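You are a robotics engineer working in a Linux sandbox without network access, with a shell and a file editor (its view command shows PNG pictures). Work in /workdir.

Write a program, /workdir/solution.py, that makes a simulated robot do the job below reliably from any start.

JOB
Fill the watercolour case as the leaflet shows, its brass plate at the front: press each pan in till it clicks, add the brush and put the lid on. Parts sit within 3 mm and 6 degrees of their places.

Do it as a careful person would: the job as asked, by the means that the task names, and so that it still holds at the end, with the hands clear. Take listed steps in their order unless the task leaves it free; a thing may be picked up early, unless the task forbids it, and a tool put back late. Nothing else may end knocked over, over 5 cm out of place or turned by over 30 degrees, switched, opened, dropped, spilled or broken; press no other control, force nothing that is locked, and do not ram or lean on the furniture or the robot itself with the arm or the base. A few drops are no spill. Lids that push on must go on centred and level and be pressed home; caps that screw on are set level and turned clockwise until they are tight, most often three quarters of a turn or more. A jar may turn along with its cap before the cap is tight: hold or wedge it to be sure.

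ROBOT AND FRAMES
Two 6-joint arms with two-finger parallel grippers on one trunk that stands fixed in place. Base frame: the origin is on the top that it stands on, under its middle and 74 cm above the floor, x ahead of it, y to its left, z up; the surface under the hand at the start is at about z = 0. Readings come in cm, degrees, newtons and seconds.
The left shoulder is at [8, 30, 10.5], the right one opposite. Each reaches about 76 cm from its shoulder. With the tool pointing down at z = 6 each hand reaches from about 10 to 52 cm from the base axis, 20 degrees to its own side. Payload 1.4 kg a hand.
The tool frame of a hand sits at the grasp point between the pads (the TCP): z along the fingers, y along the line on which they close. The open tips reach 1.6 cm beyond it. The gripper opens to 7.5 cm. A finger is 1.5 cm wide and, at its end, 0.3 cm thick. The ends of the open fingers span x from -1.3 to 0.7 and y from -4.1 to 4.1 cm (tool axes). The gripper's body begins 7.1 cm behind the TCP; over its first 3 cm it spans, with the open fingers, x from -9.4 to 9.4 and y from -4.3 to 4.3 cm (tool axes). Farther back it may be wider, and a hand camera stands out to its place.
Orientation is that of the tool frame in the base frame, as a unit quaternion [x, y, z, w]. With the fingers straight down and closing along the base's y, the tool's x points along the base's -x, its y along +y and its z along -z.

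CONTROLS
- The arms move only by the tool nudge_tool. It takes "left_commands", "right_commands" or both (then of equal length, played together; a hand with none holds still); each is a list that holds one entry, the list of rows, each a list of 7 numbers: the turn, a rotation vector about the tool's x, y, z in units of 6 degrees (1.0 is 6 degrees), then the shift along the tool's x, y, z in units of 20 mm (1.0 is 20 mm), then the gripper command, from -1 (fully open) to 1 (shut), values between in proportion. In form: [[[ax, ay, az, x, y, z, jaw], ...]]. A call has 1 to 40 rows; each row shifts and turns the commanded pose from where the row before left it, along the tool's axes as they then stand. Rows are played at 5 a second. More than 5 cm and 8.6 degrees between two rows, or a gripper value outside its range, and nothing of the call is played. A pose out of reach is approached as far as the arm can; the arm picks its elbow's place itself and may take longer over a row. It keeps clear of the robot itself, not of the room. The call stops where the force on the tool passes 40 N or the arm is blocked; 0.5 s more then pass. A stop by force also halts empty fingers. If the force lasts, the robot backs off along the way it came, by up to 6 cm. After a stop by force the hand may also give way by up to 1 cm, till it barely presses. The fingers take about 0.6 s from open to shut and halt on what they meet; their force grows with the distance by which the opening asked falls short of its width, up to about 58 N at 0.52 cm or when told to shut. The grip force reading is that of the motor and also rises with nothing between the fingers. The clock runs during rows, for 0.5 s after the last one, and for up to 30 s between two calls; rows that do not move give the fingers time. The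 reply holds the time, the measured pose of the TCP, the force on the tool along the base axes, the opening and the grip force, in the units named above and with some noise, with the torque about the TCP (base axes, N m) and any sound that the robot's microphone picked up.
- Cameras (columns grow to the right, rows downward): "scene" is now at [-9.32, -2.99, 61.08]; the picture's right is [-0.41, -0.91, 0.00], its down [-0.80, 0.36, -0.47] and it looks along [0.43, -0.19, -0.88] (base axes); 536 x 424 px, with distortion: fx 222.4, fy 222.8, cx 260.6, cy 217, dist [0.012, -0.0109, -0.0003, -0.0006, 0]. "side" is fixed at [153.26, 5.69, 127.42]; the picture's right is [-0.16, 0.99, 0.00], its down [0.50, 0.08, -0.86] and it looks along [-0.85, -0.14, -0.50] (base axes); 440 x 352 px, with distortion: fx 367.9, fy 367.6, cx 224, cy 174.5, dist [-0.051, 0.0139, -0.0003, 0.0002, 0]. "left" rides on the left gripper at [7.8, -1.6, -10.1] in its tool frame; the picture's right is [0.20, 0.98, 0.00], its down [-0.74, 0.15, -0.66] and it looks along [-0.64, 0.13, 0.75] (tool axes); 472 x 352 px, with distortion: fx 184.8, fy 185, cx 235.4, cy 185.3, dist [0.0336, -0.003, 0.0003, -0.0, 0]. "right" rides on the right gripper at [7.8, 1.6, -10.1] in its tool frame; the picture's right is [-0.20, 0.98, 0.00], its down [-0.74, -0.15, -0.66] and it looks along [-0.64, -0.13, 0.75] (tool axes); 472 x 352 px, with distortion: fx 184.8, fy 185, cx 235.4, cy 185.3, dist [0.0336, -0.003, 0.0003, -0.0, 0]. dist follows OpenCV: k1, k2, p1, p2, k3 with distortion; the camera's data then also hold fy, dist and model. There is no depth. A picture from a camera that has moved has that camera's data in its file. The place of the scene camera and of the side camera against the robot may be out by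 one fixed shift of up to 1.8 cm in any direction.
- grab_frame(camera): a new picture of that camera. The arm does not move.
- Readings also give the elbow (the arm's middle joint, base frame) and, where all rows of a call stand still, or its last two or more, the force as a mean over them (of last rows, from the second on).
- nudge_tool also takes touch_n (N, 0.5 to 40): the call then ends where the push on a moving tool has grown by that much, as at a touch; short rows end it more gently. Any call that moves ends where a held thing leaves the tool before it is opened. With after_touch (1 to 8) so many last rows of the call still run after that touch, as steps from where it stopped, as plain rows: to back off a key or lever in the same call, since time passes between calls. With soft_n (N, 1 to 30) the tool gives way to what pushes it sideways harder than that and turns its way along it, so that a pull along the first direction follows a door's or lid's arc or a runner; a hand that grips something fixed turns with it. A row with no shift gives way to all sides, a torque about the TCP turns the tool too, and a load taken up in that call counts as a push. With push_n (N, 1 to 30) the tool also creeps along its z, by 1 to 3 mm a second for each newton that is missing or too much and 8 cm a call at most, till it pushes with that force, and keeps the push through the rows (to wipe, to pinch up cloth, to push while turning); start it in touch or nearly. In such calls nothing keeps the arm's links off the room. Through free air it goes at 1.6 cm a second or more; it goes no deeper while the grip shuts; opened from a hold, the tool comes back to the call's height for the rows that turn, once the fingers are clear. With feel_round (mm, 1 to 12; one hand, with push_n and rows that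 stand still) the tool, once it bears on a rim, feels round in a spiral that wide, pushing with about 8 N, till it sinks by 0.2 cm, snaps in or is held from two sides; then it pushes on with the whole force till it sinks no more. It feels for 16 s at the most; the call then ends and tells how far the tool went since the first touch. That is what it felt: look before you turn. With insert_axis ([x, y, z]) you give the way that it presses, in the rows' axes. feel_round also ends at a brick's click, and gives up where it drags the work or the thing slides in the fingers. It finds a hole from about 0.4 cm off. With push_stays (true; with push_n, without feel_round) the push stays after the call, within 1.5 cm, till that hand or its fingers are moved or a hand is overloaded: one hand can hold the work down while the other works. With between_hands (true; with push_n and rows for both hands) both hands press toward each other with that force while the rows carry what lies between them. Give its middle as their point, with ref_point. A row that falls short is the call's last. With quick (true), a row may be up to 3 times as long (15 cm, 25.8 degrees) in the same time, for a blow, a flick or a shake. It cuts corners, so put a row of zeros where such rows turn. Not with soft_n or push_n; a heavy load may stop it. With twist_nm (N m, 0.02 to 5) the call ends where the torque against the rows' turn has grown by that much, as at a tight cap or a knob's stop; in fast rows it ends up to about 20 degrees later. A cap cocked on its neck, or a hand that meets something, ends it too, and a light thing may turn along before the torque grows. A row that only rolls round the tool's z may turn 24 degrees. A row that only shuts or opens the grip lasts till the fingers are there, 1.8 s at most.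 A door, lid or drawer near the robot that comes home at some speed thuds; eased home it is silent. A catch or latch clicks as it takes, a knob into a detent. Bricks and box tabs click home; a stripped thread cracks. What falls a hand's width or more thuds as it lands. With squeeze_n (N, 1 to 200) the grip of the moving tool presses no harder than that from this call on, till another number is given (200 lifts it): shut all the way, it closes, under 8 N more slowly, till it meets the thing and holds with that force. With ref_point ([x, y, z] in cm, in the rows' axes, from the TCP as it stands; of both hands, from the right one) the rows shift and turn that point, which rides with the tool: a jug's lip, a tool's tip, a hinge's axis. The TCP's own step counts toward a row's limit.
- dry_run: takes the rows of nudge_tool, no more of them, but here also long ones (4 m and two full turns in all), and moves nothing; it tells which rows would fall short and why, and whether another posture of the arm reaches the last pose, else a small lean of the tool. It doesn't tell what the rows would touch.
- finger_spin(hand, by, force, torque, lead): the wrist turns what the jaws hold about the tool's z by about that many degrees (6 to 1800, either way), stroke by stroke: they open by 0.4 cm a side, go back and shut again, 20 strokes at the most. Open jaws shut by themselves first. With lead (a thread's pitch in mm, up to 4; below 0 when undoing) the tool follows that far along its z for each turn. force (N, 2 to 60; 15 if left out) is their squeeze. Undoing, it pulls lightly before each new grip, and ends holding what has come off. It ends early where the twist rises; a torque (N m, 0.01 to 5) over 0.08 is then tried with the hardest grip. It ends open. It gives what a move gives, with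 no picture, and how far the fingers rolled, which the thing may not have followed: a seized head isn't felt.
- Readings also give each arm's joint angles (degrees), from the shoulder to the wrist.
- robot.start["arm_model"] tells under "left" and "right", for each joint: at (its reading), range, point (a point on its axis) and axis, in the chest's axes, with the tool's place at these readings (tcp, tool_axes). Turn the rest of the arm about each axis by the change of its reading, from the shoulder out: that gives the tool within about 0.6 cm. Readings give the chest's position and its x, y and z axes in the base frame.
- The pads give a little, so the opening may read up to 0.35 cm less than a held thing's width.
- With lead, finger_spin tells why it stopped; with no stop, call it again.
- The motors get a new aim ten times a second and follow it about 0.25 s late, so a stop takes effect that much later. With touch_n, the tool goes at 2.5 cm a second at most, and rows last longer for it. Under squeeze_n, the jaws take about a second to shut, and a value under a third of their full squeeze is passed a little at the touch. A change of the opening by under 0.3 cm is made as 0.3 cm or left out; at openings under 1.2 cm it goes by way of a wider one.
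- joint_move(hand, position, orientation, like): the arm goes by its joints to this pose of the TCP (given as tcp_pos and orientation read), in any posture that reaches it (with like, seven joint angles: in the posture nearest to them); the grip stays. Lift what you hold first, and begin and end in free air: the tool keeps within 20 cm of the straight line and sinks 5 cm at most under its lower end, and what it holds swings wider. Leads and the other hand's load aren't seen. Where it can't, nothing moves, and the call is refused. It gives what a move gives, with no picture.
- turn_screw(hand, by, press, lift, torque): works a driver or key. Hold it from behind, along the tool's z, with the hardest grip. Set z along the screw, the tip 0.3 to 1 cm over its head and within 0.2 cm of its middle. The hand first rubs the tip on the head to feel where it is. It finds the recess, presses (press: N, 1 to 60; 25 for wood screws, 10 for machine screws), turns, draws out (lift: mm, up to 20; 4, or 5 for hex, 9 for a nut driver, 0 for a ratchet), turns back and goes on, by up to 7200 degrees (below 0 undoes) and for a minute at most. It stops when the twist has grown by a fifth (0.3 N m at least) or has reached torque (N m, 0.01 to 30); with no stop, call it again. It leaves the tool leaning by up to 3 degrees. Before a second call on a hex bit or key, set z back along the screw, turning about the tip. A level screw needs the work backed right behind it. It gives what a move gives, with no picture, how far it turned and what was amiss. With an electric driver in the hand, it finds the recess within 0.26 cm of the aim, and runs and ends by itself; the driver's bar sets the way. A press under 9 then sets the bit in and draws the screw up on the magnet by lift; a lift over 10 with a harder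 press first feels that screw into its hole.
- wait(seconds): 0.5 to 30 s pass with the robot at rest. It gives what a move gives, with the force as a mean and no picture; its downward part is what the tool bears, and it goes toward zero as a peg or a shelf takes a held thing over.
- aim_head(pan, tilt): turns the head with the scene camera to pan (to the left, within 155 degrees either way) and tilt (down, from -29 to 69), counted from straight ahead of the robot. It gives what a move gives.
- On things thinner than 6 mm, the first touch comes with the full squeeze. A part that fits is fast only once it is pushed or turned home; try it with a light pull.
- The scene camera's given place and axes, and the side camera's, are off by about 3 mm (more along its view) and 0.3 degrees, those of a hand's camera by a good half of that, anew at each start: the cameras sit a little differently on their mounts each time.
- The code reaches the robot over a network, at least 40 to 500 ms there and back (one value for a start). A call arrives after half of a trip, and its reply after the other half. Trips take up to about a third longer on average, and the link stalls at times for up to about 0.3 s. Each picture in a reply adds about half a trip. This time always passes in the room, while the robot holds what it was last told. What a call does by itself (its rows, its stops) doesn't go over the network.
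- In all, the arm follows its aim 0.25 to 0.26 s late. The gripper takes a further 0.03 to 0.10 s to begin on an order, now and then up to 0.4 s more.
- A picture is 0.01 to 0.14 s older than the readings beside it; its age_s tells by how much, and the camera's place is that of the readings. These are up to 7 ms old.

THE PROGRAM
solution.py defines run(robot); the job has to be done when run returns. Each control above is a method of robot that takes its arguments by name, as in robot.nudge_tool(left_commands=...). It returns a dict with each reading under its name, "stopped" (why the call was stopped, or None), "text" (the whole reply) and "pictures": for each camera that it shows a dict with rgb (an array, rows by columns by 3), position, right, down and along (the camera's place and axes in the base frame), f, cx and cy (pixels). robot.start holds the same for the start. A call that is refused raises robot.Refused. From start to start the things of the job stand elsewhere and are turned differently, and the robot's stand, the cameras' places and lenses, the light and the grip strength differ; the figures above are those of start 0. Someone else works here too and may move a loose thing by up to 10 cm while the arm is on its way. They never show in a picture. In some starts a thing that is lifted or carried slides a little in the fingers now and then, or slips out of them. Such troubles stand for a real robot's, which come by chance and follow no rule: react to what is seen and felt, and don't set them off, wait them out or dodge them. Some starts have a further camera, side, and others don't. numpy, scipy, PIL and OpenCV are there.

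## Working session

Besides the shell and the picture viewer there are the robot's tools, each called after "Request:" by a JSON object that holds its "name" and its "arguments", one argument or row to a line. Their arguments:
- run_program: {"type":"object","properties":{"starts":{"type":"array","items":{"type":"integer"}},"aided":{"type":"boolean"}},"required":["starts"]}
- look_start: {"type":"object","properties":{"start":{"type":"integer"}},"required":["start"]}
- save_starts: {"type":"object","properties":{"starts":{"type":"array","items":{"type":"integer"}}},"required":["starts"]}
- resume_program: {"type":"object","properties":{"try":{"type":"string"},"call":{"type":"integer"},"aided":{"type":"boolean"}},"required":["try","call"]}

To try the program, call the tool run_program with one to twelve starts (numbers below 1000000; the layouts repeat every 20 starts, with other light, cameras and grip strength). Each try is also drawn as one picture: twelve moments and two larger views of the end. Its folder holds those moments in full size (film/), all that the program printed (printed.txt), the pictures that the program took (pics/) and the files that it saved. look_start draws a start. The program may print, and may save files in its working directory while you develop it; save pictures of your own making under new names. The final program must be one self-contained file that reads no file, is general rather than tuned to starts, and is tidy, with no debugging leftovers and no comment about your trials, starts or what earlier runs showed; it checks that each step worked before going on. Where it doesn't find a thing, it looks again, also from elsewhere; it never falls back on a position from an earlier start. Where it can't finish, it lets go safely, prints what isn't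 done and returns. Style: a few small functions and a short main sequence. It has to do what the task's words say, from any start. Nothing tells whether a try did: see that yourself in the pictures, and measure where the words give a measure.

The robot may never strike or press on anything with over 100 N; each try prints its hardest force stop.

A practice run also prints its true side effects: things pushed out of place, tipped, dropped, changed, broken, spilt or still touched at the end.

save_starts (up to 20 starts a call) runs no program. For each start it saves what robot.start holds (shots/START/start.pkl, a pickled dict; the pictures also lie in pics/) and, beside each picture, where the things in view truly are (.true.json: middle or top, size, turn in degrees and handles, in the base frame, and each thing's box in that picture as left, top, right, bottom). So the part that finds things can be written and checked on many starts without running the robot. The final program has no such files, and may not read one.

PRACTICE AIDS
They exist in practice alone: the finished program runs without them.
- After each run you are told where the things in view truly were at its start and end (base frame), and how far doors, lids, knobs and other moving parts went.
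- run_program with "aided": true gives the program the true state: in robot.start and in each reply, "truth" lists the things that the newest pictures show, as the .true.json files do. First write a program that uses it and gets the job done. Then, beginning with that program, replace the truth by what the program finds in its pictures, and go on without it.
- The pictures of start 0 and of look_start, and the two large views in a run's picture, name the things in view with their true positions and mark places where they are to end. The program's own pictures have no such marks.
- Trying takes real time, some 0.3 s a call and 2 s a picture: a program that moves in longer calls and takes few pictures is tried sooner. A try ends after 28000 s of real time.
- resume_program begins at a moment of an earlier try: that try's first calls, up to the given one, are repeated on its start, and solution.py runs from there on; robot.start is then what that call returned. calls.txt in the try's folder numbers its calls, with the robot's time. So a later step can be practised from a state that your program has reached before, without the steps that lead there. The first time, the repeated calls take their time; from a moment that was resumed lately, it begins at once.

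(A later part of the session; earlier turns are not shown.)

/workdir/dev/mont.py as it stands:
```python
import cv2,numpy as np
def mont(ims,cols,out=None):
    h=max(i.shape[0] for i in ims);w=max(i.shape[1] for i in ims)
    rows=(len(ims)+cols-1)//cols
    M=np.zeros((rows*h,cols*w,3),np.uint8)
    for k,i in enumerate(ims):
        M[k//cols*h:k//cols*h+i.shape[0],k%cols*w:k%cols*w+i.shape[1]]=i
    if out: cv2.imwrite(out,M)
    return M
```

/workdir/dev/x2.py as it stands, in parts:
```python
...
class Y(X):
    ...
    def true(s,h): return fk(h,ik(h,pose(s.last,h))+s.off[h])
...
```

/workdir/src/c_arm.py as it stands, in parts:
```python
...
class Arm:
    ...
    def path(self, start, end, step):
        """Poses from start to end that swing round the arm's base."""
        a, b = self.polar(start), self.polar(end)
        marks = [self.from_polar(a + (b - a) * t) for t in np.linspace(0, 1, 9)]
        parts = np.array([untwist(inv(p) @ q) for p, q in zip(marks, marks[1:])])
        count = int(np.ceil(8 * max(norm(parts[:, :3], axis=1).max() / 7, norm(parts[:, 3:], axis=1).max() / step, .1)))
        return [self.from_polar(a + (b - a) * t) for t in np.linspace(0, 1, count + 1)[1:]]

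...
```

Request:
{"name": "run_program", "arguments": {
  "starts": [10,0,4,5],
  "aided": true
}}

```text
start 10: the program ran to its end; ended at 83 s after 72 calls; force stops 0; side effects: none; picture: runs/011_start10/film.png
truly, at the start (base frame, cm): watercolour case middle [31.8, -16.6, 1.9], turned -94.0 degrees; round watercolour brush middle [30.8, -55.2, 2.2], turned -91.0 degrees; clear case lid middle [30.9, -42.5, 2.7], turned -1.0 degrees; teal watercolour pan middle [25.9, 23.9, 1.9], turned -89.0 degrees; red watercolour pan middle [26.0, 17.9, 1.9], turned -89.0 degrees; black watercolour pan middle [26.1, 11.9, 1.9], turned -89.0 degrees; yellow watercolour pan middle [26.3, 5.9, 1.9], turned -89.0 degrees; brown watercolour pan middle [34.3, 24.1, 1.9], turned -89.0 degrees; blue watercolour pan middle [34.5, 18.1, 1.9], turned -89.0 degrees; white watercolour pan middle [34.6, 12.1, 1.9], turned -89.0 degrees; purple watercolour pan middle [34.8, 6.1, 1.9], turned -89.0 degrees; orange watercolour pan middle [42.8, 24.3, 1.9], turned -89.0 degrees; grey watercolour pan middle [43.0, 18.3, 1.9], turned -89.0 degrees; green watercolour pan middle [43.1, 12.3, 1.9], turned -89.0 degrees; pink watercolour pan middle [43.3, 6.3, 1.9], turned -89.0 degrees; paint pan board middle [34.6, 15.1, 0.5], turned -89.0 degrees
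truly, at the end (base frame, cm): watercolour case middle [31.8, -16.6, 1.9], turned -94.0 degrees; round watercolour brush middle [30.8, -55.2, 2.2], turned -91.0 degrees; clear case lid middle [30.9, -42.5, 2.7], turned -1.0 degrees; teal watercolour pan middle [25.9, 23.9, 1.9], turned -89.0 degrees; red watercolour pan middle [26.0, 17.9, 1.9], turned -89.0 degrees; black watercolour pan middle [26.1, 11.9, 1.9], turned -89.0 degrees; yellow watercolour pan middle [35.2, -22.3, 2.4], turned -93.0 degrees; brown watercolour pan middle [34.3, 24.1, 1.9], turned -89.0 degrees; blue watercolour pan middle [34.5, 18.1, 1.9], turned -89.0 degrees; white watercolour pan middle [34.6, 12.1, 1.9], turned -89.0 degrees; purple watercolour pan middle [34.8, 6.1, 1.9], turned -89.0 degrees; orange watercolour pan middle [42.8, 24.3, 1.9], turned -89.0 degrees; grey watercolour pan middle [43.0, 18.3, 1.9], turned -89.0 degrees; green watercolour pan middle [43.1, 12.3, 1.9], turned -89.0 degrees; pink watercolour pan middle [43.3, 6.3, 1.9], turned -89.0 degrees; paint pan board middle [34.6, 15.1, 0.5], turned -89.0 degrees

start 0: the program ran to its end; ended at 143 s after 106 calls; force stops 0; side effects: pb yellow is still touched; picture: runs/011_start0/film.png
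truly, at the start (base frame, cm): watercolour case middle [27.8, -17.2, 1.9], turned -4.0 degrees; round watercolour brush middle [34.2, -57.7, 2.2], turned -75.0 degrees; clear case lid middle [30.9, -45.4, 2.7], turned 15.0 degrees; teal watercolour pan middle [25.8, 21.2, 1.9], turned -89.0 degrees; red watercolour pan middle [25.8, 15.2, 1.9], turned -89.0 degrees; black watercolour pan middle [25.9, 9.2, 1.9], turned -89.0 degrees; yellow watercolour pan middle [26.0, 3.2, 1.9], turned -89.0 degrees; brown watercolour pan middle [34.3, 21.3, 1.9], turned -89.0 degrees; blue watercolour pan middle [35.8, 15.6, 1.9], turned -112.0 degrees; white watercolour pan middle [34.4, 9.3, 1.9], turned -89.0 degrees; purple watercolour pan middle [34.5, 3.3, 1.9], turned -89.0 degrees; orange watercolour pan middle [42.8, 21.4, 1.9], turned -89.0 degrees; grey watercolour pan middle [42.8, 15.4, 1.9], turned -89.0 degrees; green watercolour pan middle [42.9, 9.4, 1.9], turned -89.0 degrees; pink watercolour pan middle [43.0, 3.4, 1.9], turned -89.0 degrees; paint pan board middle [34.4, 12.3, 0.5], turned -89.0 degrees
truly, at the end (base frame, cm): watercolour case middle [33.4, -15.8, 1.9], turned -15.0 degrees; round watercolour brush middle [34.2, -57.7, 2.2], turned -75.0 degrees; clear case lid middle [30.9, -45.4, 2.7], turned 15.0 degrees; teal watercolour pan middle [25.9, 21.6, 1.9], turned -90.0 degrees; red watercolour pan middle [25.9, 15.6, 1.9], turned -90.0 degrees; black watercolour pan middle [25.9, 9.6, 1.9], turned -90.0 degrees; yellow watercolour pan middle [22.9, -12.6, 5.9], turned 166.0 degrees; brown watercolour pan middle [34.4, 21.6, 1.9], turned -90.0 degrees; blue watercolour pan middle [35.9, 15.9, 1.9], turned -113.0 degrees; white watercolour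 pan middle [34.4, 9.6, 1.9], turned -90.0 degrees; purple watercolour pan middle [34.4, 3.6, 1.9], turned -90.0 degrees; orange watercolour pan middle [43.0, 21.6, 1.9], turned -90.0 degrees; grey watercolour pan middle [42.9, 15.6, 1.9], turned -90.0 degrees; green watercolour pan middle [42.9, 9.6, 1.9], turned -90.0 degrees; pink watercolour pan middle [42.9, 3.6, 1.9], turned -90.0 degrees; paint pan board middle [34.4, 12.6, 0.5], turned -90.0 degrees

start 4: the program ran to its end; ended at 110 s after 115 calls; force stops 0; side effects: pb yellow is still touched; picture: runs/011_start4/film.png
truly, at the start (base frame, cm): watercolour case middle [28.8, -16.5, 1.9], turned -87.0 degrees; round watercolour brush middle [32.8, -57.2, 2.2], turned -87.0 degrees; clear case lid middle [32.1, -44.6, 2.7], turned 3.0 degrees; teal watercolour pan middle [26.0, 22.1, 1.9], turned -51.0 degrees; red watercolour pan middle [25.5, 15.6, 1.9], turned 105.0 degrees; black watercolour pan middle [25.4, 8.4, 1.9], turned -85.0 degrees; yellow watercolour pan middle [25.9, 2.4, 1.9], turned -85.0 degrees; brown watercolour pan middle [32.9, 21.0, 1.9], turned -85.0 degrees; blue watercolour pan middle [33.4, 15.0, 1.9], turned -85.0 degrees; white watercolour pan middle [33.9, 9.0, 1.9], turned -85.0 degrees; purple watercolour pan middle [35.7, 2.9, 1.9], turned 13.0 degrees; orange watercolour pan middle [41.4, 21.7, 1.9], turned -85.0 degrees; grey watercolour pan middle [41.9, 15.7, 1.9], turned -85.0 degrees; green watercolour pan middle [42.3, 9.7, 1.9], turned -85.0 degrees; pink watercolour pan middle [42.8, 3.7, 1.9], turned -85.0 degrees; paint pan board middle [33.6, 12.0, 0.5], turned -85.0 degrees
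truly, at the end (base frame, cm): watercolour case middle [28.8, -16.5, 1.9], turned -87.0 degrees; round watercolour brush middle [32.8, -57.2, 2.2], turned -87.0 degrees; clear case lid middle [32.1, -44.6, 2.7], turned 3.0 degrees; teal watercolour pan middle [26.0, 22.1, 1.9], turned -51.0 degrees; red watercolour pan middle [25.5, 15.6, 1.9], turned 105.0 degrees; black watercolour pan middle [25.4, 8.4, 1.9], turned -85.0 degrees; yellow watercolour pan middle [32.7, -10.7, 4.6], turned -88.0 degrees; brown watercolour pan middle [32.9, 21.0, 1.9], turned -85.0 degrees; blue watercolour pan middle [33.4, 15.0, 1.9], turned -85.0 degrees; white watercolour pan middle [33.9, 9.0, 1.9], turned -85.0 degrees; purple watercolour pan middle [35.7, 2.9, 1.9], turned 13.0 degrees; orange watercolour pan middle [41.4, 21.7, 1.9], turned -85.0 degrees; grey watercolour pan middle [41.9, 15.7, 1.9], turned -85.0 degrees; green watercolour pan middle [42.3, 9.7, 1.9], turned -85.0 degrees; pink watercolour pan middle [42.8, 3.7, 1.9], turned -85.0 degrees; paint pan board middle [33.6, 12.0, 0.5], turned -85.0 degrees

start 5: the program ran to its end; ended at 114 s after 101 calls; force stops 0; side effects: pb yellow is still touched; picture: runs/011_start5/film.png
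truly, at the start (base frame, cm): watercolour case middle [29.6, -19.4, 1.9], turned 169.0 degrees; round watercolour brush middle [28.1, -61.5, 2.2], turned -95.0 degrees; clear case lid middle [29.2, -48.9, 2.7], turned -5.0 degrees; teal watercolour pan middle [21.9, 19.6, 1.9], turned -92.0 degrees; red watercolour pan middle [21.7, 13.6, 1.9], turned -92.0 degrees; black watercolour pan middle [21.5, 7.6, 1.9], turned -92.0 degrees; yellow watercolour pan middle [21.3, 1.6, 1.9], turned -92.0 degrees; brown watercolour pan middle [30.4, 19.3, 1.9], turned -92.0 degrees; blue watercolour pan middle [30.2, 13.3, 1.9], turned -92.0 degrees; white watercolour pan middle [30.0, 7.3, 1.9], turned -92.0 degrees; purple watercolour pan middle [29.8, 1.3, 1.9], turned -92.0 degrees; orange watercolour pan middle [40.4, 19.8, 1.9], turned -3.0 degrees; grey watercolour pan middle [38.7, 13.0, 1.9], turned -92.0 degrees; green watercolour pan middle [38.5, 7.0, 1.9], turned -92.0 degrees; pink watercolour pan middle [38.3, 1.0, 1.9], turned -92.0 degrees; watercolour case leaflet middle [57.1, -20.3, 13.3], turned -90.0 degrees
truly, at the end (base frame, cm): watercolour case middle [30.9, -20.3, 2.8], turned 169.0 degrees; round watercolour brush middle [28.1, -61.5, 2.2], turned -95.0 degrees; clear case lid middle [29.2, -48.9, 2.7], turned -5.0 degrees; teal watercolour pan middle [21.9, 19.6, 1.9], turned -92.0 degrees; red watercolour pan middle [21.7, 13.6, 1.9], turned -92.0 degrees; black watercolour pan middle [21.5, 7.6, 1.9], turned -92.0 degrees; yellow watercolour pan middle [35.8, -25.1, 3.5], turned 168.0 degrees; brown watercolour pan middle [30.4, 19.3, 1.9], turned -92.0 degrees; blue watercolour pan middle [30.2, 13.3, 1.9], turned -92.0 degrees; white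 watercolour pan middle [30.0, 7.3, 1.9], turned -92.0 degrees; purple watercolour pan middle [29.8, 1.3, 1.9], turned -92.0 degrees; orange watercolour pan middle [40.4, 19.8, 1.9], turned -3.0 degrees; grey watercolour pan middle [38.7, 13.0, 1.9], turned -92.0 degrees; green watercolour pan middle [38.5, 7.0, 1.9], turned -92.0 degrees; pink watercolour pan middle [38.3, 1.0, 1.9], turned -92.0 degrees; watercolour case leaflet middle [57.1, -20.3, 13.3], turned -90.0 degrees
```

```bash
cd /workdir; head -75 runs/011_start10/out.txt | cut -c1-200; grep -v "None \[\]" runs/011*/trace.txt
```

```text
True
cal 0.8767857142857143 [ 31.86 -15.86  -0.09 -92.26   1.78] [ 31.71 -16.28  -0.   -91.72   0.08] [ 0.58  0.65 -0.84  1.28  1.31  0.04]
cal 0.9090247452692868 [ 31.82 -16.05   0.02 -91.76   0.42] [ 31.76 -16.11   0.   -91.93   0.18] [ 0.55  0.78 -0.92  1.47  1.33  0.18]
4.29
[179.87   0.18   2.79   0.02  -0.12   2.66]
0 (-1.5, -1) -1 1 [0.15 0.15] held 0.87 [ 2.19  0.12 -0.05  2.59] 0.91 miss [-0.04 -0.16  0.08] [ 0.03  0.01 -0.07] [-0.02  0.04  0.13]
     pre [0.25 0.01 1.45] 10 est [0.3  0.02 1.32] [0.2, 0.9, 1.2] [31.8, -16.6] []
     down [0.25 0.01 0.55] 10 est [ 0.36 -0.04  0.42] [1.0, 1.7, 4.0] [31.8, -16.6] []
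     side [-0.06  0.19  0.45] 12 est [0.06 0.27 0.32] [-4.6, -2.4, -1.3] [31.8, -16.6] []
     edge [-0.06  0.09  0.25] 10 est [-0.2   0.16  0.16] [1.3, 1.6, 2.4] [31.8, -16.6] []
     level [0.04 0.1  0.05] 2 est [-0.12  0.25 -0.03] [3.3, 4.6, 3.5] [31.8, -16.6] []
     press [0.04 0.1  0.05] 1 est [-0.11  0.22 -0.14] [0.9, 3.3, 15.8] [31.8, -16.6] []
1 (-0.5, 1) -1 -1 [0.15 0.15] held 0.81 [-2.78  0.05 -0.02  2.68] 0.91 miss [0.3  0.02 0.02] [ 0.07  0.01 -0.08] [ 0.07 -0.07  0.03]
     pre [0.31 0.3  1.35] 11 est [0.23 0.27 1.2 ] [1.3, -0.2, 0.7] [31.8, -16.6] []
     down [0.31 0.3  0.75] 11 est [0.38 0.38 0.59] [-0.6, 0.7, 1.2] [31.8, -16.6] []
     side [-0.17 -0.04  0.65] 11 est [-0.3  -0.16  0.44] [3.8, 1.2, 2.2] [31.8, -16.6] []
     edge [-0.17 -0.04  0.45] 11 est [-0.09 -0.09  0.25] [-4.0, -3.7, -0.9] [31.8, -16.6] []
     level [0.02 0.08 0.05] 2 est [-0.03  0.12 -0.14] [3.5, 2.7, 2.9] [31.8, -16.6] []
     press [0.02 0.08 0.05] 2 est [ 0.03  0.13 -0.24] [1.5, 3.5, 13.2] [31.8, -16.6] []
2 (-0.5, -1) -1 -1 [0.15 0.  ] held 0.83 [-2.57  0.1  -0.01  2.6 ] 0.87 miss [-0.08  0.03 -0.02] [ 0.11 -0.13  0.03] [ 0.07  0.06 -0.01]
     pre [0.14 0.27 1.25] 10 est [0.23 0.26 1.17] [0.3, 1.2, 1.4] [31.8, -16.6] []
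     down [0.46 0.09 0.45] 10 est [0.49 0.03 0.39] [-0.1, 0.6, 2.8] [31.8, -16.6] []
     side [-0.14 -0.05  0.45] 11 est [-0.26 -0.22  0.39] [0.6, -2.6, -0.9] [31.8, -16.6] []
     edge [-0.14  0.05  0.25] 10 est [-0.12 -0.16  0.14] [-2.0, -4.0, -0.8] [31.8, -16.6] []
     level [-0.04  0.06  0.05] 2 est [-0.08  0.03 -0.07] [3.6, 3.9, 2.7] [31.8, -16.6] []
     press [-0.04  0.06  0.05] 1 est [-0.02  0.07 -0.18] [0.7, 2.6, 14.7] [31.8, -16.6] []
3 (0.5, 1) -1 1 [-0.15  0.  ] held 0.84 [-2.8   0.05 -0.01  2.66] 0.94 miss [ 0.12 -0.05 -0.08] [ 0.23  0.2  -0.02] [-0.02 -0.11 -0.13]
     pre [ 0.06 -0.25  1.15] 11 est [ 0.06 -0.32  1.08] [5.5, 3.6, 0.3] [31.8, -16.6] []
     down [ 0.14 -0.05  0.65] 10 est [ 0.1  -0.13  0.48] [-1.3, -0.6, 0.3] [31.8, -16.6] []
     side [-0.18  0.23  0.65] 12 est [-0.38  0.08  0.44] [-3.9, -3.8, -0.6] [31.8, -16.6] []
     edge [-0.07  0.14  0.25] 10 est [-0.39  0.12  0.11] [0.6, -1.7, 0.3] [31.8, -16.6] []
     level [0.04 0.04 0.05] 2 est [-0.25  0.18 -0.11] [2.6, 2.5, 3.0] [31.8, -16.6] []
     press [0.04 0.04 0.05] 2 est [-0.22  0.2  -0.22] [1.8, 3.2, 12.7] [31.8, -16.6] []
4 (0.5, -1) 1 1 [-0.15 -0.15] held 0.81 [-2.46  0.13 -0.02  2.52] 0.88 miss [0.   0.01 0.02] [-0.01 -0.06 -0.01] [-0.12 -0.01 -0.2 ]
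     pre [-0.21 -0.29  0.95] 9 est [-0.2  -0.38  0.98] [2.6, 1.2, 0.5] [31.8, -16.6] []
     down [-0.32 -0.1   0.55] 9 est [-0.37 -0.26  0.51] [-1.2, -0.2, -0.5] [31.8, -16.6] []
     side [0.16 0.13 0.35] 10 est [0.22 0.14 0.36] [-3.5, 0.5, -0.3] [31.8, -16.6] []
     edge [0.16 0.13 0.25] 9 est [0.14 0.09 0.28] [2.9, 1.9, 2.3] [31.8, -16.6] []
     level [0.06 0.13 0.05] 0 est [-0.02 -0.05 -0.02] [-2.9, -2.3, 2.3] [31.8, -16.6] []
     press [0.07 0.03 0.05] 1 est [-0.11 -0.06 -0.07] [0.1, 0.8, 17.1] [31.8, -16.6] []
lost
runs/011_start10/trace.txt:72 t83.2 right n2 {} p[35.15, -21.98, 5.37] F[2.1, 0.5, 1.3] g0.0 stopped in row 2 (right hand): the held thing left the tool; the commanded pose is now the measured one ['stopped in row 2 (right hand): the held thing left the tool; the commanded pose is now the measured one']
runs/011_start5/trace.txt:100 t112.2 right n3 {} p[34.35, -24.3, 3.57] F[2.3, -0.5, 15.0] g4.3 None ['heard: snap']
```

```bash
cd /workdir && for s in 0 4 5; do echo == $s; grep -E "^[0-9]+ \(|side|press" runs/011_start$s/out.txt | cut -c1-150; done; sed -n 25,106p runs/011_start0/trace.txt | awk '{print $1,$2,$4}' | tr '\n' ';'
```

```text
== 0
1 (-0.5, 1) -1 1 [0.15 0.15] held 0.89 [ 6.47 -0.13 -0.02  2.66] 0.18 miss [0.01 0.06 0.01] [-0.01  0.04 -0.06] [-0.02  0.03 -0.07]
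     side [7.51 7.64 0.75] 13 est [-0.39  0.3   0.33] [-3.3, 1.9, 1.2] [35.6, -11.1] []
     press [7.55 7.44 0.05] 3 est [-0.24 -0.05 -0.43] [3.3, -0.4, 13.5] [35.6, -11.1] []
3 (0.5, 1) -1 -1 [0.15 0.15] held 0.84 [ 5.02 -0.01  0.03  2.53] 0.22 miss [ 0.12 -0.01  0.05] [ 0.02  0.06 -0.1 ] [-0.12  0.02  0.01]
     side [7.49 7.34 0.45] 13 est [-0.06 -0.23  0.4 ] [-3.7, -4.0, -1.4] [35.6, -11.1] []
     press [7.66 7.48 0.05] 1 est [-0.04 -0.19 -0.16] [3.6, 0.4, 15.3] [35.6, -11.1] []
4 (0.5, -1) -1 -1 [0.15 0.  ] held 0.71 [4.33 0.06 0.03 2.41] 0.28 miss [-0.08  0.1   0.17] [ 0.07 -0.04 -0.03] [-0.11  0.05 -0.04]
     side [7.9  7.9  0.55] 13 est [0.35 0.19 0.66] [-5.1, -3.8, 0.0] [35.6, -11.1] []
     press [ 7.63  7.74 -0.35] 1 est [-0.03  0.04 -0.32] [1.6, -3.3, 16.4] [35.6, -11.1] []
5 (1.5, 1) -1 1 [-0.15  0.  ] held 0.85 [4.35 0.02 0.02 2.5 ] 0.28 miss [-0.19  0.12 -0.  ] [ 0.1  -0.13  0.08] [-0.06 -0.03 -0.02]
     side [7.44 7.65 0.45] 12 est [-0.29  0.19  0.42] [-4.0, 2.1, 0.4] [35.6, -11.1] []
     press [7.56 7.57 0.05] 2 est [-0.04 -0.08 -0.1 ] [3.9, 0.6, 14.6] [35.6, -11.1] []
6 (1.5, -1) 1 1 [-0.15 -0.15] held 0.77 [ 4.2  -0.01 -0.    2.54] 0.33 miss [-0.16  0.15  0.21] [-0.24  0.18  0.13] [-0.25  0.09  0.44]
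     side [7.63 7.34 1.55] 11 est [-0.05 -0.09  1.46] [0.5, -0.3, 12.2] [35.6, -11.1] []
     press [7.53 7.32 1.75] 2 est [ 0.11 -0.17  1.29] [-1.6, -4.3, 27.2] [35.6, -11.1] []
7 (2.5, 1) 1 1 [0.15 0.  ] held 0.85 [4.31 0.06 0.01 2.44] 0.07 miss [ 1.   -5.09 -0.63] [ 0.15 -0.64  0.29] [ 0.17 -0.62  0.56]
     side [7.44 9.01 1.35] 14 est [-0.28 -1.05  1.01] [3.1, 5.1, 6.8] [36.7, -9.5] []
     press [7.45 8.91 0.65] 5 est [-0.34 -1.23  0.33] [-0.4, 4.2, 15.8] [36.7, -9.5] []
8 (2.5, -1) 1 -1 [0.   0.15] held 0.8 [4.07 0.06 0.01 2.43] 0.2 miss [ 0.12 -1.07  0.47] [-0.02 -0.31  0.23] [ 0.03 -0.25  0.49]
     side [7.37 1.83 1.65] 8 est [-0.2  -0.09  1.54] [4.6, 5.6, 16.3] [36.2, -16.8] []
     press [7.34 1.93 1.85] 3 est [-0.04  0.1   1.51] [0.1, 5.7, 26.2] [36.2, -16.8] []
9 (-1.5, 1) -1 -1 [-0.15  0.  ] held 0.84 [ 7.68 -0.15  0.03  2.64] 0.03 miss [ 1.5   0.07 -0.35] [-0.17 -0.53  0.12] [-3.    0.86 -0.24]
     side [6.44 3.32 2.95] 19 est [1.1  0.07 1.76] [-0.4, -0.8, 6.5] [33.4, -15.8] []
     press [5.86 3.17 2.65] 7 est [ 0.71 -0.12  1.25] [5.9, -1.8, 26.6] [33.4, -15.8] []
== 4
0 (-1.5, -1) -1 1 [0.15 0.15] held 0.81 [ 4.21 -0.1   0.07  2.56] 0.84 miss [-0.05 -0.08  0.02] [ 0.01 -0.03 -0.01] [0.07 0.03 0.06]
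     side [0.3  0.18 0.45] 13 est [0.13 0.03 0.42] [-5.3, -4.1, -1.4] [28.8, -16.5] []
     press [0.4  0.07 0.55] 3 est [0.1  0.07 0.22] [-0.3, 5.2, 20.3] [28.8, -16.5] []
1 (-0.5, 1) -1 -1 [0.15 0.15] held 0.81 [ 5.44 -0.17  0.07  2.65] 0.83 miss [ 0.01 -0.07  0.02] [-0.12 -0.13 -0.2 ] [0.13 0.18 0.02]
     side [-0.11 -0.09  0.65] 14 est [-0.31 -0.25  0.42] [2.7, -0.2, 1.9] [28.8, -16.5] []
     press [-0.    0.    0.15] 3 est [-0.07  0.02 -0.2 ] [1.2, 4.8, 14.1] [28.8, -16.5] []
2 (-0.5, -1) -1 -1 [0.15 0.  ] held 0.82 [ 4.62 -0.14  0.05  2.61] 0.83 miss [ 0.07  0.12 -0.09] [ 0.01 -0.07 -0.07] [0.02 0.   0.01]
     side [-0.11 -0.1   0.55] 14 est [-0.25 -0.35  0.38] [-0.9, -6.7, 0.4] [28.8, -16.5] []
     press [-0.   -0.01  0.15] 3 est [-0.1  -0.07 -0.18] [-0.9, 1.1, 17.5] [28.8, -16.5] []
3 (0.5, 1) -1 1 [-0.15  0.  ] held 0.9 [ 4.96 -0.15  0.07  2.62] 0.84 miss [0.11 0.11 0.14] [-0.08 -0.06 -0.03] [-0.01  0.04 -0.07]
     side [-0.19  0.22  0.55] 13 est [-0.37  0.02  0.33] [-3.6, -3.0, 0.4] [28.8, -16.5] []
     press [0.   0.01 0.15] 4 est [-0.2   0.07 -0.21] [0.1, 3.0, 15.1] [28.8, -16.5] []
4 (0.5, -1) 1 1 [-0.15 -0.15] held 0.85 [ 2.83 -0.17 -0.02  2.71] 0.86 miss [ 0.09 -0.06  0.08] [-0.04  0.01  0.06] [ 0.02 -0.01 -0.09]
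     side [0.11 0.19 0.35] 9 est [0.03 0.15 0.16] [-3.7, 1.1, 0.5] [28.8, -16.5] []
     press [0.01 0.1  0.05] 2 est [-0.25 -0.01 -0.21] [-0.7, 0.3, 16.8] [28.8, -16.5] []
5 (1.5, 1) 1 1 [0.15 0.  ] held 0.91 [ 2.54 -0.18 -0.06  2.73] 0.78 miss [0.18 0.01 0.05] [-0.13  0.04  0.02] [-0.01 -0.07 -0.07]
     side [0.32 0.29 0.75] 9 est [0.21 0.48 0.5 ] [-3.9, 2.7, 2.0] [28.8, -16.5] []
     press [0.01 0.11 0.05] 2 est [-0.16  0.24 -0.23] [0.8, 1.1, 16.3] [28.8, -16.5] []
6 (1.5, -1) 1 -1 [0.   0.15] held 0.86 [ 2.73 -0.17 -0.05  2.72] 0.69 miss [ 0.11 -0.2  -0.07] [-0.09 -0.09 -0.13] [0.04 0.04 0.06]
     side [ 0.2  -0.11  0.65] 11 est [ 0.07 -0.06  0.42] [2.2, 3.9, 1.4] [28.8, -16.5] []
     press [0.01 0.1  0.05] 1 est [-0.14  0.06 -0.3 ] [-3.2, -0.4, 19.5] [28.8, -16.5] []
7 (2.5, 1) -1 -1 [-0.15  0.  ] held 0.89 [ 4.26 -0.16  0.04  2.66] 0.67 miss [ 0.1   0.04 -0.01] [-0.1  -0.11 -0.  ] [ 0.06 -0.17 -0.17]
     side [-0.19 -0.08  0.75] 14 est [-0.33 -0.24  0.58] [4.1, -0.5, 0.3] [28.8, -16.5] []
     press [-0.09  0.01  0.15] 4 est [-0.07 -0.04 -0.19] [1.5, 3.3, 15.2] [28.8, -16.5] []
9 (-1.5, 1) 1 -1 [0. 0.] held 0.9 [ 4.13 -0.13  0.06  2.6 ] 0.85 miss [ 0.02  0.01 -0.03] [-0.07 -0.14 -0.12] [0.05 0.01 0.07]
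     side [0.2  0.09 0.55] 11 est [ 0.03 -0.01  0.42] [4.3, 4.0, 0.6] [28.8, -16.5] []
     press [-0.    0.1   0.05] 2 est [-0.14 -0.04 -0.13] [-2.5, -1.2, 11.4] [28.8, -16.5] []
== 5
0 (-1.5, -1) -1 1 [0.15 0.15] held 0.8 [ 4.25 -0.18 -0.01  2.44] 0.9 miss [0.02 0.05 0.29] [-0.02  0.16 -0.12] [ 0.06 -0.19  0.05]
     side [-0.22  0.2   0.45] 12 est [-0.2   0.29  0.4 ] [-5.7, 0.9, -1.1] [29.6, -19.4] []
     press [-0.01  0.14  0.05] 1 est [-0.1  -0.06 -0.11] [4.5, 0.0, 12.8] [29.6, -19.4] []
1 (-0.5, 1) -1 -1 [0.15 0.15] held 0.81 [ 3.51 -0.15  0.05  2.42] 0.9 miss [-0.1   0.04  0.  ] [0.05 0.   0.01] [-0.05  0.01  0.08]
     side [-0.16 -0.02  0.45] 12 est [-0.15 -0.21  0.38] [-4.4, -1.7, -0.5] [29.6, -19.4] []
     press [0.02 0.11 0.05] 1 est [-0.22 -0.1  -0.18] [2.6, -0.4, 15.8] [29.6, -19.4] []
2 (-0.5, -1) -1 -1 [0.15 0.  ] held 0.83 [ 4.13 -0.16  0.06  2.42] 0.83 miss [ 0.06 -0.12  0.04] [ 0.06 -0.03 -0.04] [-0.03  0.05  0.04]
     side [ 0.09 -0.01  0.45] 13 est [ 0.1  -0.21  0.36] [-6.0, -2.8, -1.5] [29.6, -19.4] []
     press [0.17 0.1  0.45] 3 est [-0.01 -0.14  0.25] [3.8, -0.4, 17.2] [29.6, -19.4] []
3 (0.5, 1) -1 1 [-0.15  0.  ] held 0.84 [ 4.08 -0.15  0.03  2.41] 0.9 miss [-0.14  0.12  0.18] [ 0.07 -0.03 -0.01] [-0.12 -0.05 -0.07]
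     side [-0.23  0.19  0.65] 12 est [-0.27  0.19  0.45] [-3.6, 2.6, -1.0] [29.6, -19.4] []
     press [-0.02  0.13  0.05] 2 est [-0.14 -0.12 -0.16] [3.8, 0.2, 17.6] [29.6, -19.4] []
4 (0.5, -1) 1 1 [-0.15 -0.15] held 0.84 [ 3.99 -0.15  0.02  2.4 ] 0.9 miss [-0.05 -0.13  0.12] [0.01 0.2  0.02] [-0.09 -0.06 -0.04]
     side [0.04 0.1  0.35] 9 est [0.03 0.09 0.34] [2.9, 2.3, 0.8] [29.6, -19.4] []
     press [-0.06  0.08  0.05] 1 est [-0.09  0.02 -0.11] [-0.3, -1.5, 14.1] [29.6, -19.4] []
6 (1.5, -1) 1 1 [0.15 0.  ] held 0.86 [ 3.29 -0.15  0.01  2.41] 0.76 miss [ 0.07 -0.03  0.12] [-0.07  0.03 -0.06] [ 0.02  0.05 -0.07]
     side [0.1  0.14 0.45] 10 est [0.09 0.11 0.4 ] [3.3, 1.6, 1.0] [29.6, -19.4] []
     press [0.01 0.12 0.05] 0 est [ 0.02  0.01 -0.19] [-1.3, -1.0, 16.9] [29.6, -19.4] []
8 (2.5, -1) 1 -1 [0.   0.15] held 0.89 [ 2.82 -0.16  0.02  2.45] 0.69 miss [-0.23 -0.12  0.08] [-0.09  0.04 -0.04] [ 0.08 -0.01  0.06]
     side [ 0.11 -0.04  0.45] 10 est [ 0.24 -0.21  0.34] [0.9, -4.3, 2.3] [29.6, -19.4] []
     press [-0.01  0.04  0.05] 0 est [ 0.01 -0.03 -0.18] [-0.8, -1.2, 20.1] [29.6, -19.4] []
9 (-1.5, 1) -1 -1 [-0.15  0.  ] held 0.83 [ 4.05 -0.19 -0.    2.46] 0.9 miss [ 0.03 -0.13  0.08] [0.02 0.01 0.07] [ 0.05  0.03 -0.13]
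     side [-0.12 -0.04  0.45] 13 est [-0.17 -0.23  0.4 ] [-7.1, -2.5, -0.5] [29.6, -19.4] []
     press [-0.04  0.08  0.05] 1 est [-0.21 -0.07 -0.23] [2.3, -0.5, 15.0] [29.6, -19.5] ['heard: snap']
30 t40.6 n2;31 t41.8 n2;33 t43.4 n1;34 t44.6 n1;35 t45.8 n2;36 t47.2 n3;37 t48.5 n2;38 t49.9 n3;39 t51.4 n3;40 t52.8 n3;41 t54.2 n3;42 t55.5 n2;44 t57.1 n1;45 t58.2 n1;46 t59.4 n2;47 t60.8 n3;48 t62.3 n3;49 t63.7 n3;50 t65.0 n2;51 t66.4 n3;52 t67.9 n3;53 t69.1 n2;55 t70.8 n1;56 t71.8 n1;57 t73.0 n2;58 t74.5 n3;59 t75.7 n2;60 t76.9 n2;61 t78.3 n3;62 t79.8 n3;63 t81.2 n3;64 t82.4 n2;66 t84.0 n1;67 t85.0 n1;68 t86.4 n3;69 t88.0 n4;70 t89.6 n4;71 t91.5 n5;72 t93.1 n4;73 t94.3 n2;74 t95.7 n3;75 t97.7 n6;77 t99.5 n2;78 t100.5 n1;79 t102.2 n4;80 t104.0 n5;81 t105.9 n5;82 t107.5 n4;83 t109.0 n3;84 t110.4 n3;85 t112.0 n3;86 t113.2 n2;88 t114.7 n1;89 t115.8 n1;90 t117.2 n3;91 t119.1 n4;92 t120.7 n4;93 t122.5 n5;94 t124.2 n4;95 t125.4 n2;96 t127.4 n6;97 t129.0 n4;99 t130.6 n1;100 t131.6 n1;101 t133.9 n7;102 t136.3 n8;103 t138.3 n6;104 t140.1 n5;105 t141.8 n4;106 t143.0 n2;
```

```bash
cd /workdir && python3 - <<'E'
import sys;sys.path.insert(0,'dev')
from mont import mont
import cv2
ims=[]
for f,(x,y,w,h) in (('006',(170,70,120,90)),('013',(240,190,120,90)),('025',(0,100,200,150)),('029',(0,70,160,120))):
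    im=cv2.imread(f'runs/003_start2/pics/{f}_right.png')[::-1,::-1];ims.append(cv2.resize(im[y:y+h,x:x+w],(800,600),interpolation=cv2.INTER_CUBIC))
mont(ims,2,'view/a.png')
E
python3 - <<'E'
import json
for s in range(20):
    for c in('scene','left','right','side'):
        try: T=json.load(open(f'/workdir/shots/{s}/pics/000_{c}.true.json'))
        except: continue
        for t in T['things']:
            if 'leaflet' in t['name'] or 'lid rest' in t['name']: print(s,c,{k:v for k,v in t.items() if k!='box'})
        if set(T)-{'time_s','things'}: print(T.keys())
E
```

```text
1 scene {'name': 'watercolour case leaflet', 'centre': [56.5, -24.9, 13.3], 'size': [42.0, 19.3, 26.5], 'yaw': -89.0, 'tilt': 0, 'foot_top_z': [0.0, 26.5]}
1 left {'name': 'watercolour case leaflet', 'centre': [56.5, -24.9, 13.3], 'size': [42.0, 19.3, 26.5], 'yaw': -89.0, 'tilt': 0, 'foot_top_z': [0.0, 26.5]}
1 right {'name': 'watercolour case leaflet', 'centre': [56.5, -24.9, 13.3], 'size': [42.0, 19.3, 26.5], 'yaw': -89.0, 'tilt': 0, 'foot_top_z': [0.0, 26.5]}
1 side {'name': 'watercolour case leaflet', 'centre': [56.5, -24.9, 13.3], 'size': [42.0, 19.3, 26.5], 'yaw': -89.0, 'tilt': 0, 'foot_top_z': [0.0, 26.5]}
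3 scene {'name': 'watercolour case leaflet', 'centre': [61.6, -20.8, 13.3], 'size': [42.0, 19.3, 26.5], 'yaw': -88.0, 'tilt': 0, 'foot_top_z': [0.0, 26.5]}
3 left {'name': 'watercolour case leaflet', 'centre': [61.6, -20.8, 13.3], 'size': [42.0, 19.3, 26.5], 'yaw': -88.0, 'tilt': 0, 'foot_top_z': [0.0, 26.5]}
3 right {'name': 'watercolour case leaflet', 'centre': [61.6, -20.8, 13.3], 'size': [42.0, 19.3, 26.5], 'yaw': -88.0, 'tilt': 0, 'foot_top_z': [0.0, 26.5]}
3 side {'name': 'watercolour case leaflet', 'centre': [61.6, -20.8, 13.3], 'size': [42.0, 19.3, 26.5], 'yaw': -88.0, 'tilt': 0, 'foot_top_z': [0.0, 26.5]}
5 scene {'name': 'watercolour case leaflet', 'centre': [57.1, -20.3, 13.3], 'size': [42.0, 19.3, 26.5], 'yaw': -90.0, 'tilt': 0, 'foot_top_z': [0.0, 26.5]}
5 left {'name': 'watercolour case leaflet', 'centre': [57.1, -20.3, 13.3], 'size': [42.0, 19.3, 26.5], 'yaw': -90.0, 'tilt': 0, 'foot_top_z': [0.0, 26.5]}
5 right {'name': 'watercolour case leaflet', 'centre': [57.1, -20.3, 13.3], 'size': [42.0, 19.3, 26.5], 'yaw': -90.0, 'tilt': 0, 'foot_top_z': [0.0, 26.5]}
5 side {'name': 'watercolour case leaflet', 'centre': [57.1, -20.3, 13.3], 'size': [42.0, 19.3, 26.5], 'yaw': -90.0, 'tilt': 0, 'foot_top_z': [0.0, 26.5]}
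6 scene {'name': 'watercolour case leaflet', 'centre': [56.9, -15.6, 13.3], 'size': [42.0, 19.3, 26.5], 'yaw': -90.0, 'tilt': 0, 'foot_top_z': [0.0, 26.5]}
6 left {'name': 'watercolour case leaflet', 'centre': [56.9, -15.6, 13.3], 'size': [42.0, 19.3, 26.5], 'yaw': -90.0, 'tilt': 0, 'foot_top_z': [0.0, 26.5]}
6 right {'name': 'watercolour case leaflet', 'centre': [56.9, -15.6, 13.3], 'size': [42.0, 19.3, 26.5], 'yaw': -90.0, 'tilt': 0, 'foot_top_z': [0.0, 26.5]}
6 side {'name': 'watercolour case leaflet', 'centre': [56.9, -15.6, 13.3], 'size': [42.0, 19.3, 26.5], 'yaw': -90.0, 'tilt': 0, 'foot_top_z': [0.0, 26.5]}
8 scene {'name': 'watercolour case leaflet', 'centre': [60.5, -28.1, 13.3], 'size': [42.0, 19.3, 26.5], 'yaw': -91.0, 'tilt': 0, 'foot_top_z': [0.0, 26.5]}
8 left {'name': 'watercolour case leaflet', 'centre': [60.5, -28.1, 13.3], 'size': [42.0, 19.3, 26.5], 'yaw': -91.0, 'tilt': 0, 'foot_top_z': [0.0, 26.5]}
8 right {'name': 'watercolour case leaflet', 'centre': [60.5, -28.1, 13.3], 'size': [42.0, 19.3, 26.5], 'yaw': -91.0, 'tilt': 0, 'foot_top_z': [0.0, 26.5]}
8 side {'name': 'watercolour case leaflet', 'centre': [60.5, -28.1, 13.3], 'size': [42.0, 19.3, 26.5], 'yaw': -91.0, 'tilt': 0, 'foot_top_z': [0.0, 26.5]}
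9 scene {'name': 'watercolour case leaflet', 'centre': [55.9, -19.4, 13.3], 'size': [42.0, 19.3, 26.5], 'yaw': -90.0, 'tilt': 0, 'foot_top_z': [0.0, 26.5]}
9 left {'name': 'watercolour case leaflet', 'centre': [55.9, -19.4, 13.3], 'size': [42.0, 19.3, 26.5], 'yaw': -90.0, 'tilt': 0, 'foot_top_z': [0.0, 26.5]}
9 right {'name': 'watercolour case leaflet', 'centre': [55.9, -19.4, 13.3], 'size': [42.0, 19.3, 26.5], 'yaw': -90.0, 'tilt': 0, 'foot_top_z': [0.0, 26.5]}
9 side {'name': 'watercolour case leaflet', 'centre': [55.9, -19.4, 13.3], 'size': [42.0, 19.3, 26.5], 'yaw': -90.0, 'tilt': 0, 'foot_top_z': [0.0, 26.5]}
12 scene {'name': 'watercolour case leaflet', 'centre': [61.7, -23.5, 13.3], 'size': [42.0, 19.3, 26.5], 'yaw': -88.0, 'tilt': 0, 'foot_top_z': [0.0, 26.5]}
12 left {'name': 'watercolour case leaflet', 'centre': [61.7, -23.5, 13.3], 'size': [42.0, 19.3, 26.5], 'yaw': -88.0, 'tilt': 0, 'foot_top_z': [0.0, 26.5]}
12 right {'name': 'watercolour case leaflet', 'centre': [61.7, -23.5, 13.3], 'size': [42.0, 19.3, 26.5], 'yaw': -88.0, 'tilt': 0, 'foot_top_z': [0.0, 26.5]}
12 side {'name': 'watercolour case leaflet', 'centre': [61.7, -23.5, 13.3], 'size': [42.0, 19.3, 26.5], 'yaw': -88.0, 'tilt': 0, 'foot_top_z': [0.0, 26.5]}
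13 scene {'name': 'watercolour case leaflet', 'centre': [59.6, -25.8, 13.3], 'size': [42.0, 19.3, 26.5], 'yaw': -91.0, 'tilt': 0, 'foot_top_z': [0.0, 26.5]}
13 left {'name': 'watercolour case leaflet', 'centre': [59.6, -25.8, 13.3], 'size': [42.0, 19.3, 26.5], 'yaw': -91.0, 'tilt': 0, 'foot_top_z': [0.0, 26.5]}
13 right {'name': 'watercolour case leaflet', 'centre': [59.6, -25.8, 13.3], 'size': [42.0, 19.3, 26.5], 'yaw': -91.0, 'tilt': 0, 'foot_top_z': [0.0, 26.5]}
13 side {'name': 'watercolour case leaflet', 'centre': [59.6, -25.8, 13.3], 'size': [42.0, 19.3, 26.5], 'yaw': -91.0, 'tilt': 0, 'foot_top_z': [0.0, 26.5]}
14 scene {'name': 'watercolour case leaflet', 'centre': [51.4, -23.4, 13.3], 'size': [42.0, 19.3, 26.5], 'yaw': -88.0, 'tilt': 0, 'foot_top_z': [0.0, 26.5]}
14 left {'name': 'watercolour case leaflet', 'centre': [51.4, -23.4, 13.3], 'size': [42.0, 19.3, 26.5], 'yaw': -88.0, 'tilt': 0, 'foot_top_z': [0.0, 26.5]}
14 right {'name': 'watercolour case leaflet', 'centre': [51.4, -23.4, 13.3], 'size': [42.0, 19.3, 26.5], 'yaw': -88.0, 'tilt': 0, 'foot_top_z': [0.0, 26.5]}
14 side {'name': 'watercolour case leaflet', 'centre': [51.4, -23.4, 13.3], 'size': [42.0, 19.3, 26.5], 'yaw': -88.0, 'tilt': 0, 'foot_top_z': [0.0, 26.5]}
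15 scene {'name': 'watercolour case leaflet', 'centre': [60.7, -17.5, 13.3], 'size': [42.0, 19.3, 26.5], 'yaw': -91.0, 'tilt': 0, 'foot_top_z': [0.0, 26.5]}
15 left {'name': 'watercolour case leaflet', 'centre': [60.7, -17.5, 13.3], 'size': [42.0, 19.3, 26.5], 'yaw': -91.0, 'tilt': 0, 'foot_top_z': [0.0, 26.5]}
15 right {'name': 'watercolour case leaflet', 'centre': [60.7, -17.5, 13.3], 'size': [42.0, 19.3, 26.5], 'yaw': -91.0, 'tilt': 0, 'foot_top_z': [0.0, 26.5]}
15 side {'name': 'watercolour case leaflet', 'centre': [60.7, -17.5, 13.3], 'size': [42.0, 19.3, 26.5], 'yaw': -91.0, 'tilt': 0, 'foot_top_z': [0.0, 26.5]}
16 scene {'name': 'watercolour case leaflet', 'centre': [50.7, -20.0, 13.3], 'size': [42.0, 19.3, 26.5], 'yaw': -90.0, 'tilt': 0, 'foot_top_z': [0.0, 26.5]}
16 left {'name': 'watercolour case leaflet', 'centre': [50.7, -20.0, 13.3], 'size': [42.0, 19.3, 26.5], 'yaw': -90.0, 'tilt': 0, 'foot_top_z': [0.0, 26.5]}
16 right {'name': 'watercolour case leaflet', 'centre': [50.7, -20.0, 13.3], 'size': [42.0, 19.3, 26.5], 'yaw': -90.0, 'tilt': 0, 'foot_top_z': [0.0, 26.5]}
16 side {'name': 'watercolour case leaflet', 'centre': [50.7, -20.0, 13.3], 'size': [42.0, 19.3, 26.5], 'yaw': -90.0, 'tilt': 0, 'foot_top_z': [0.0, 26.5]}
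```

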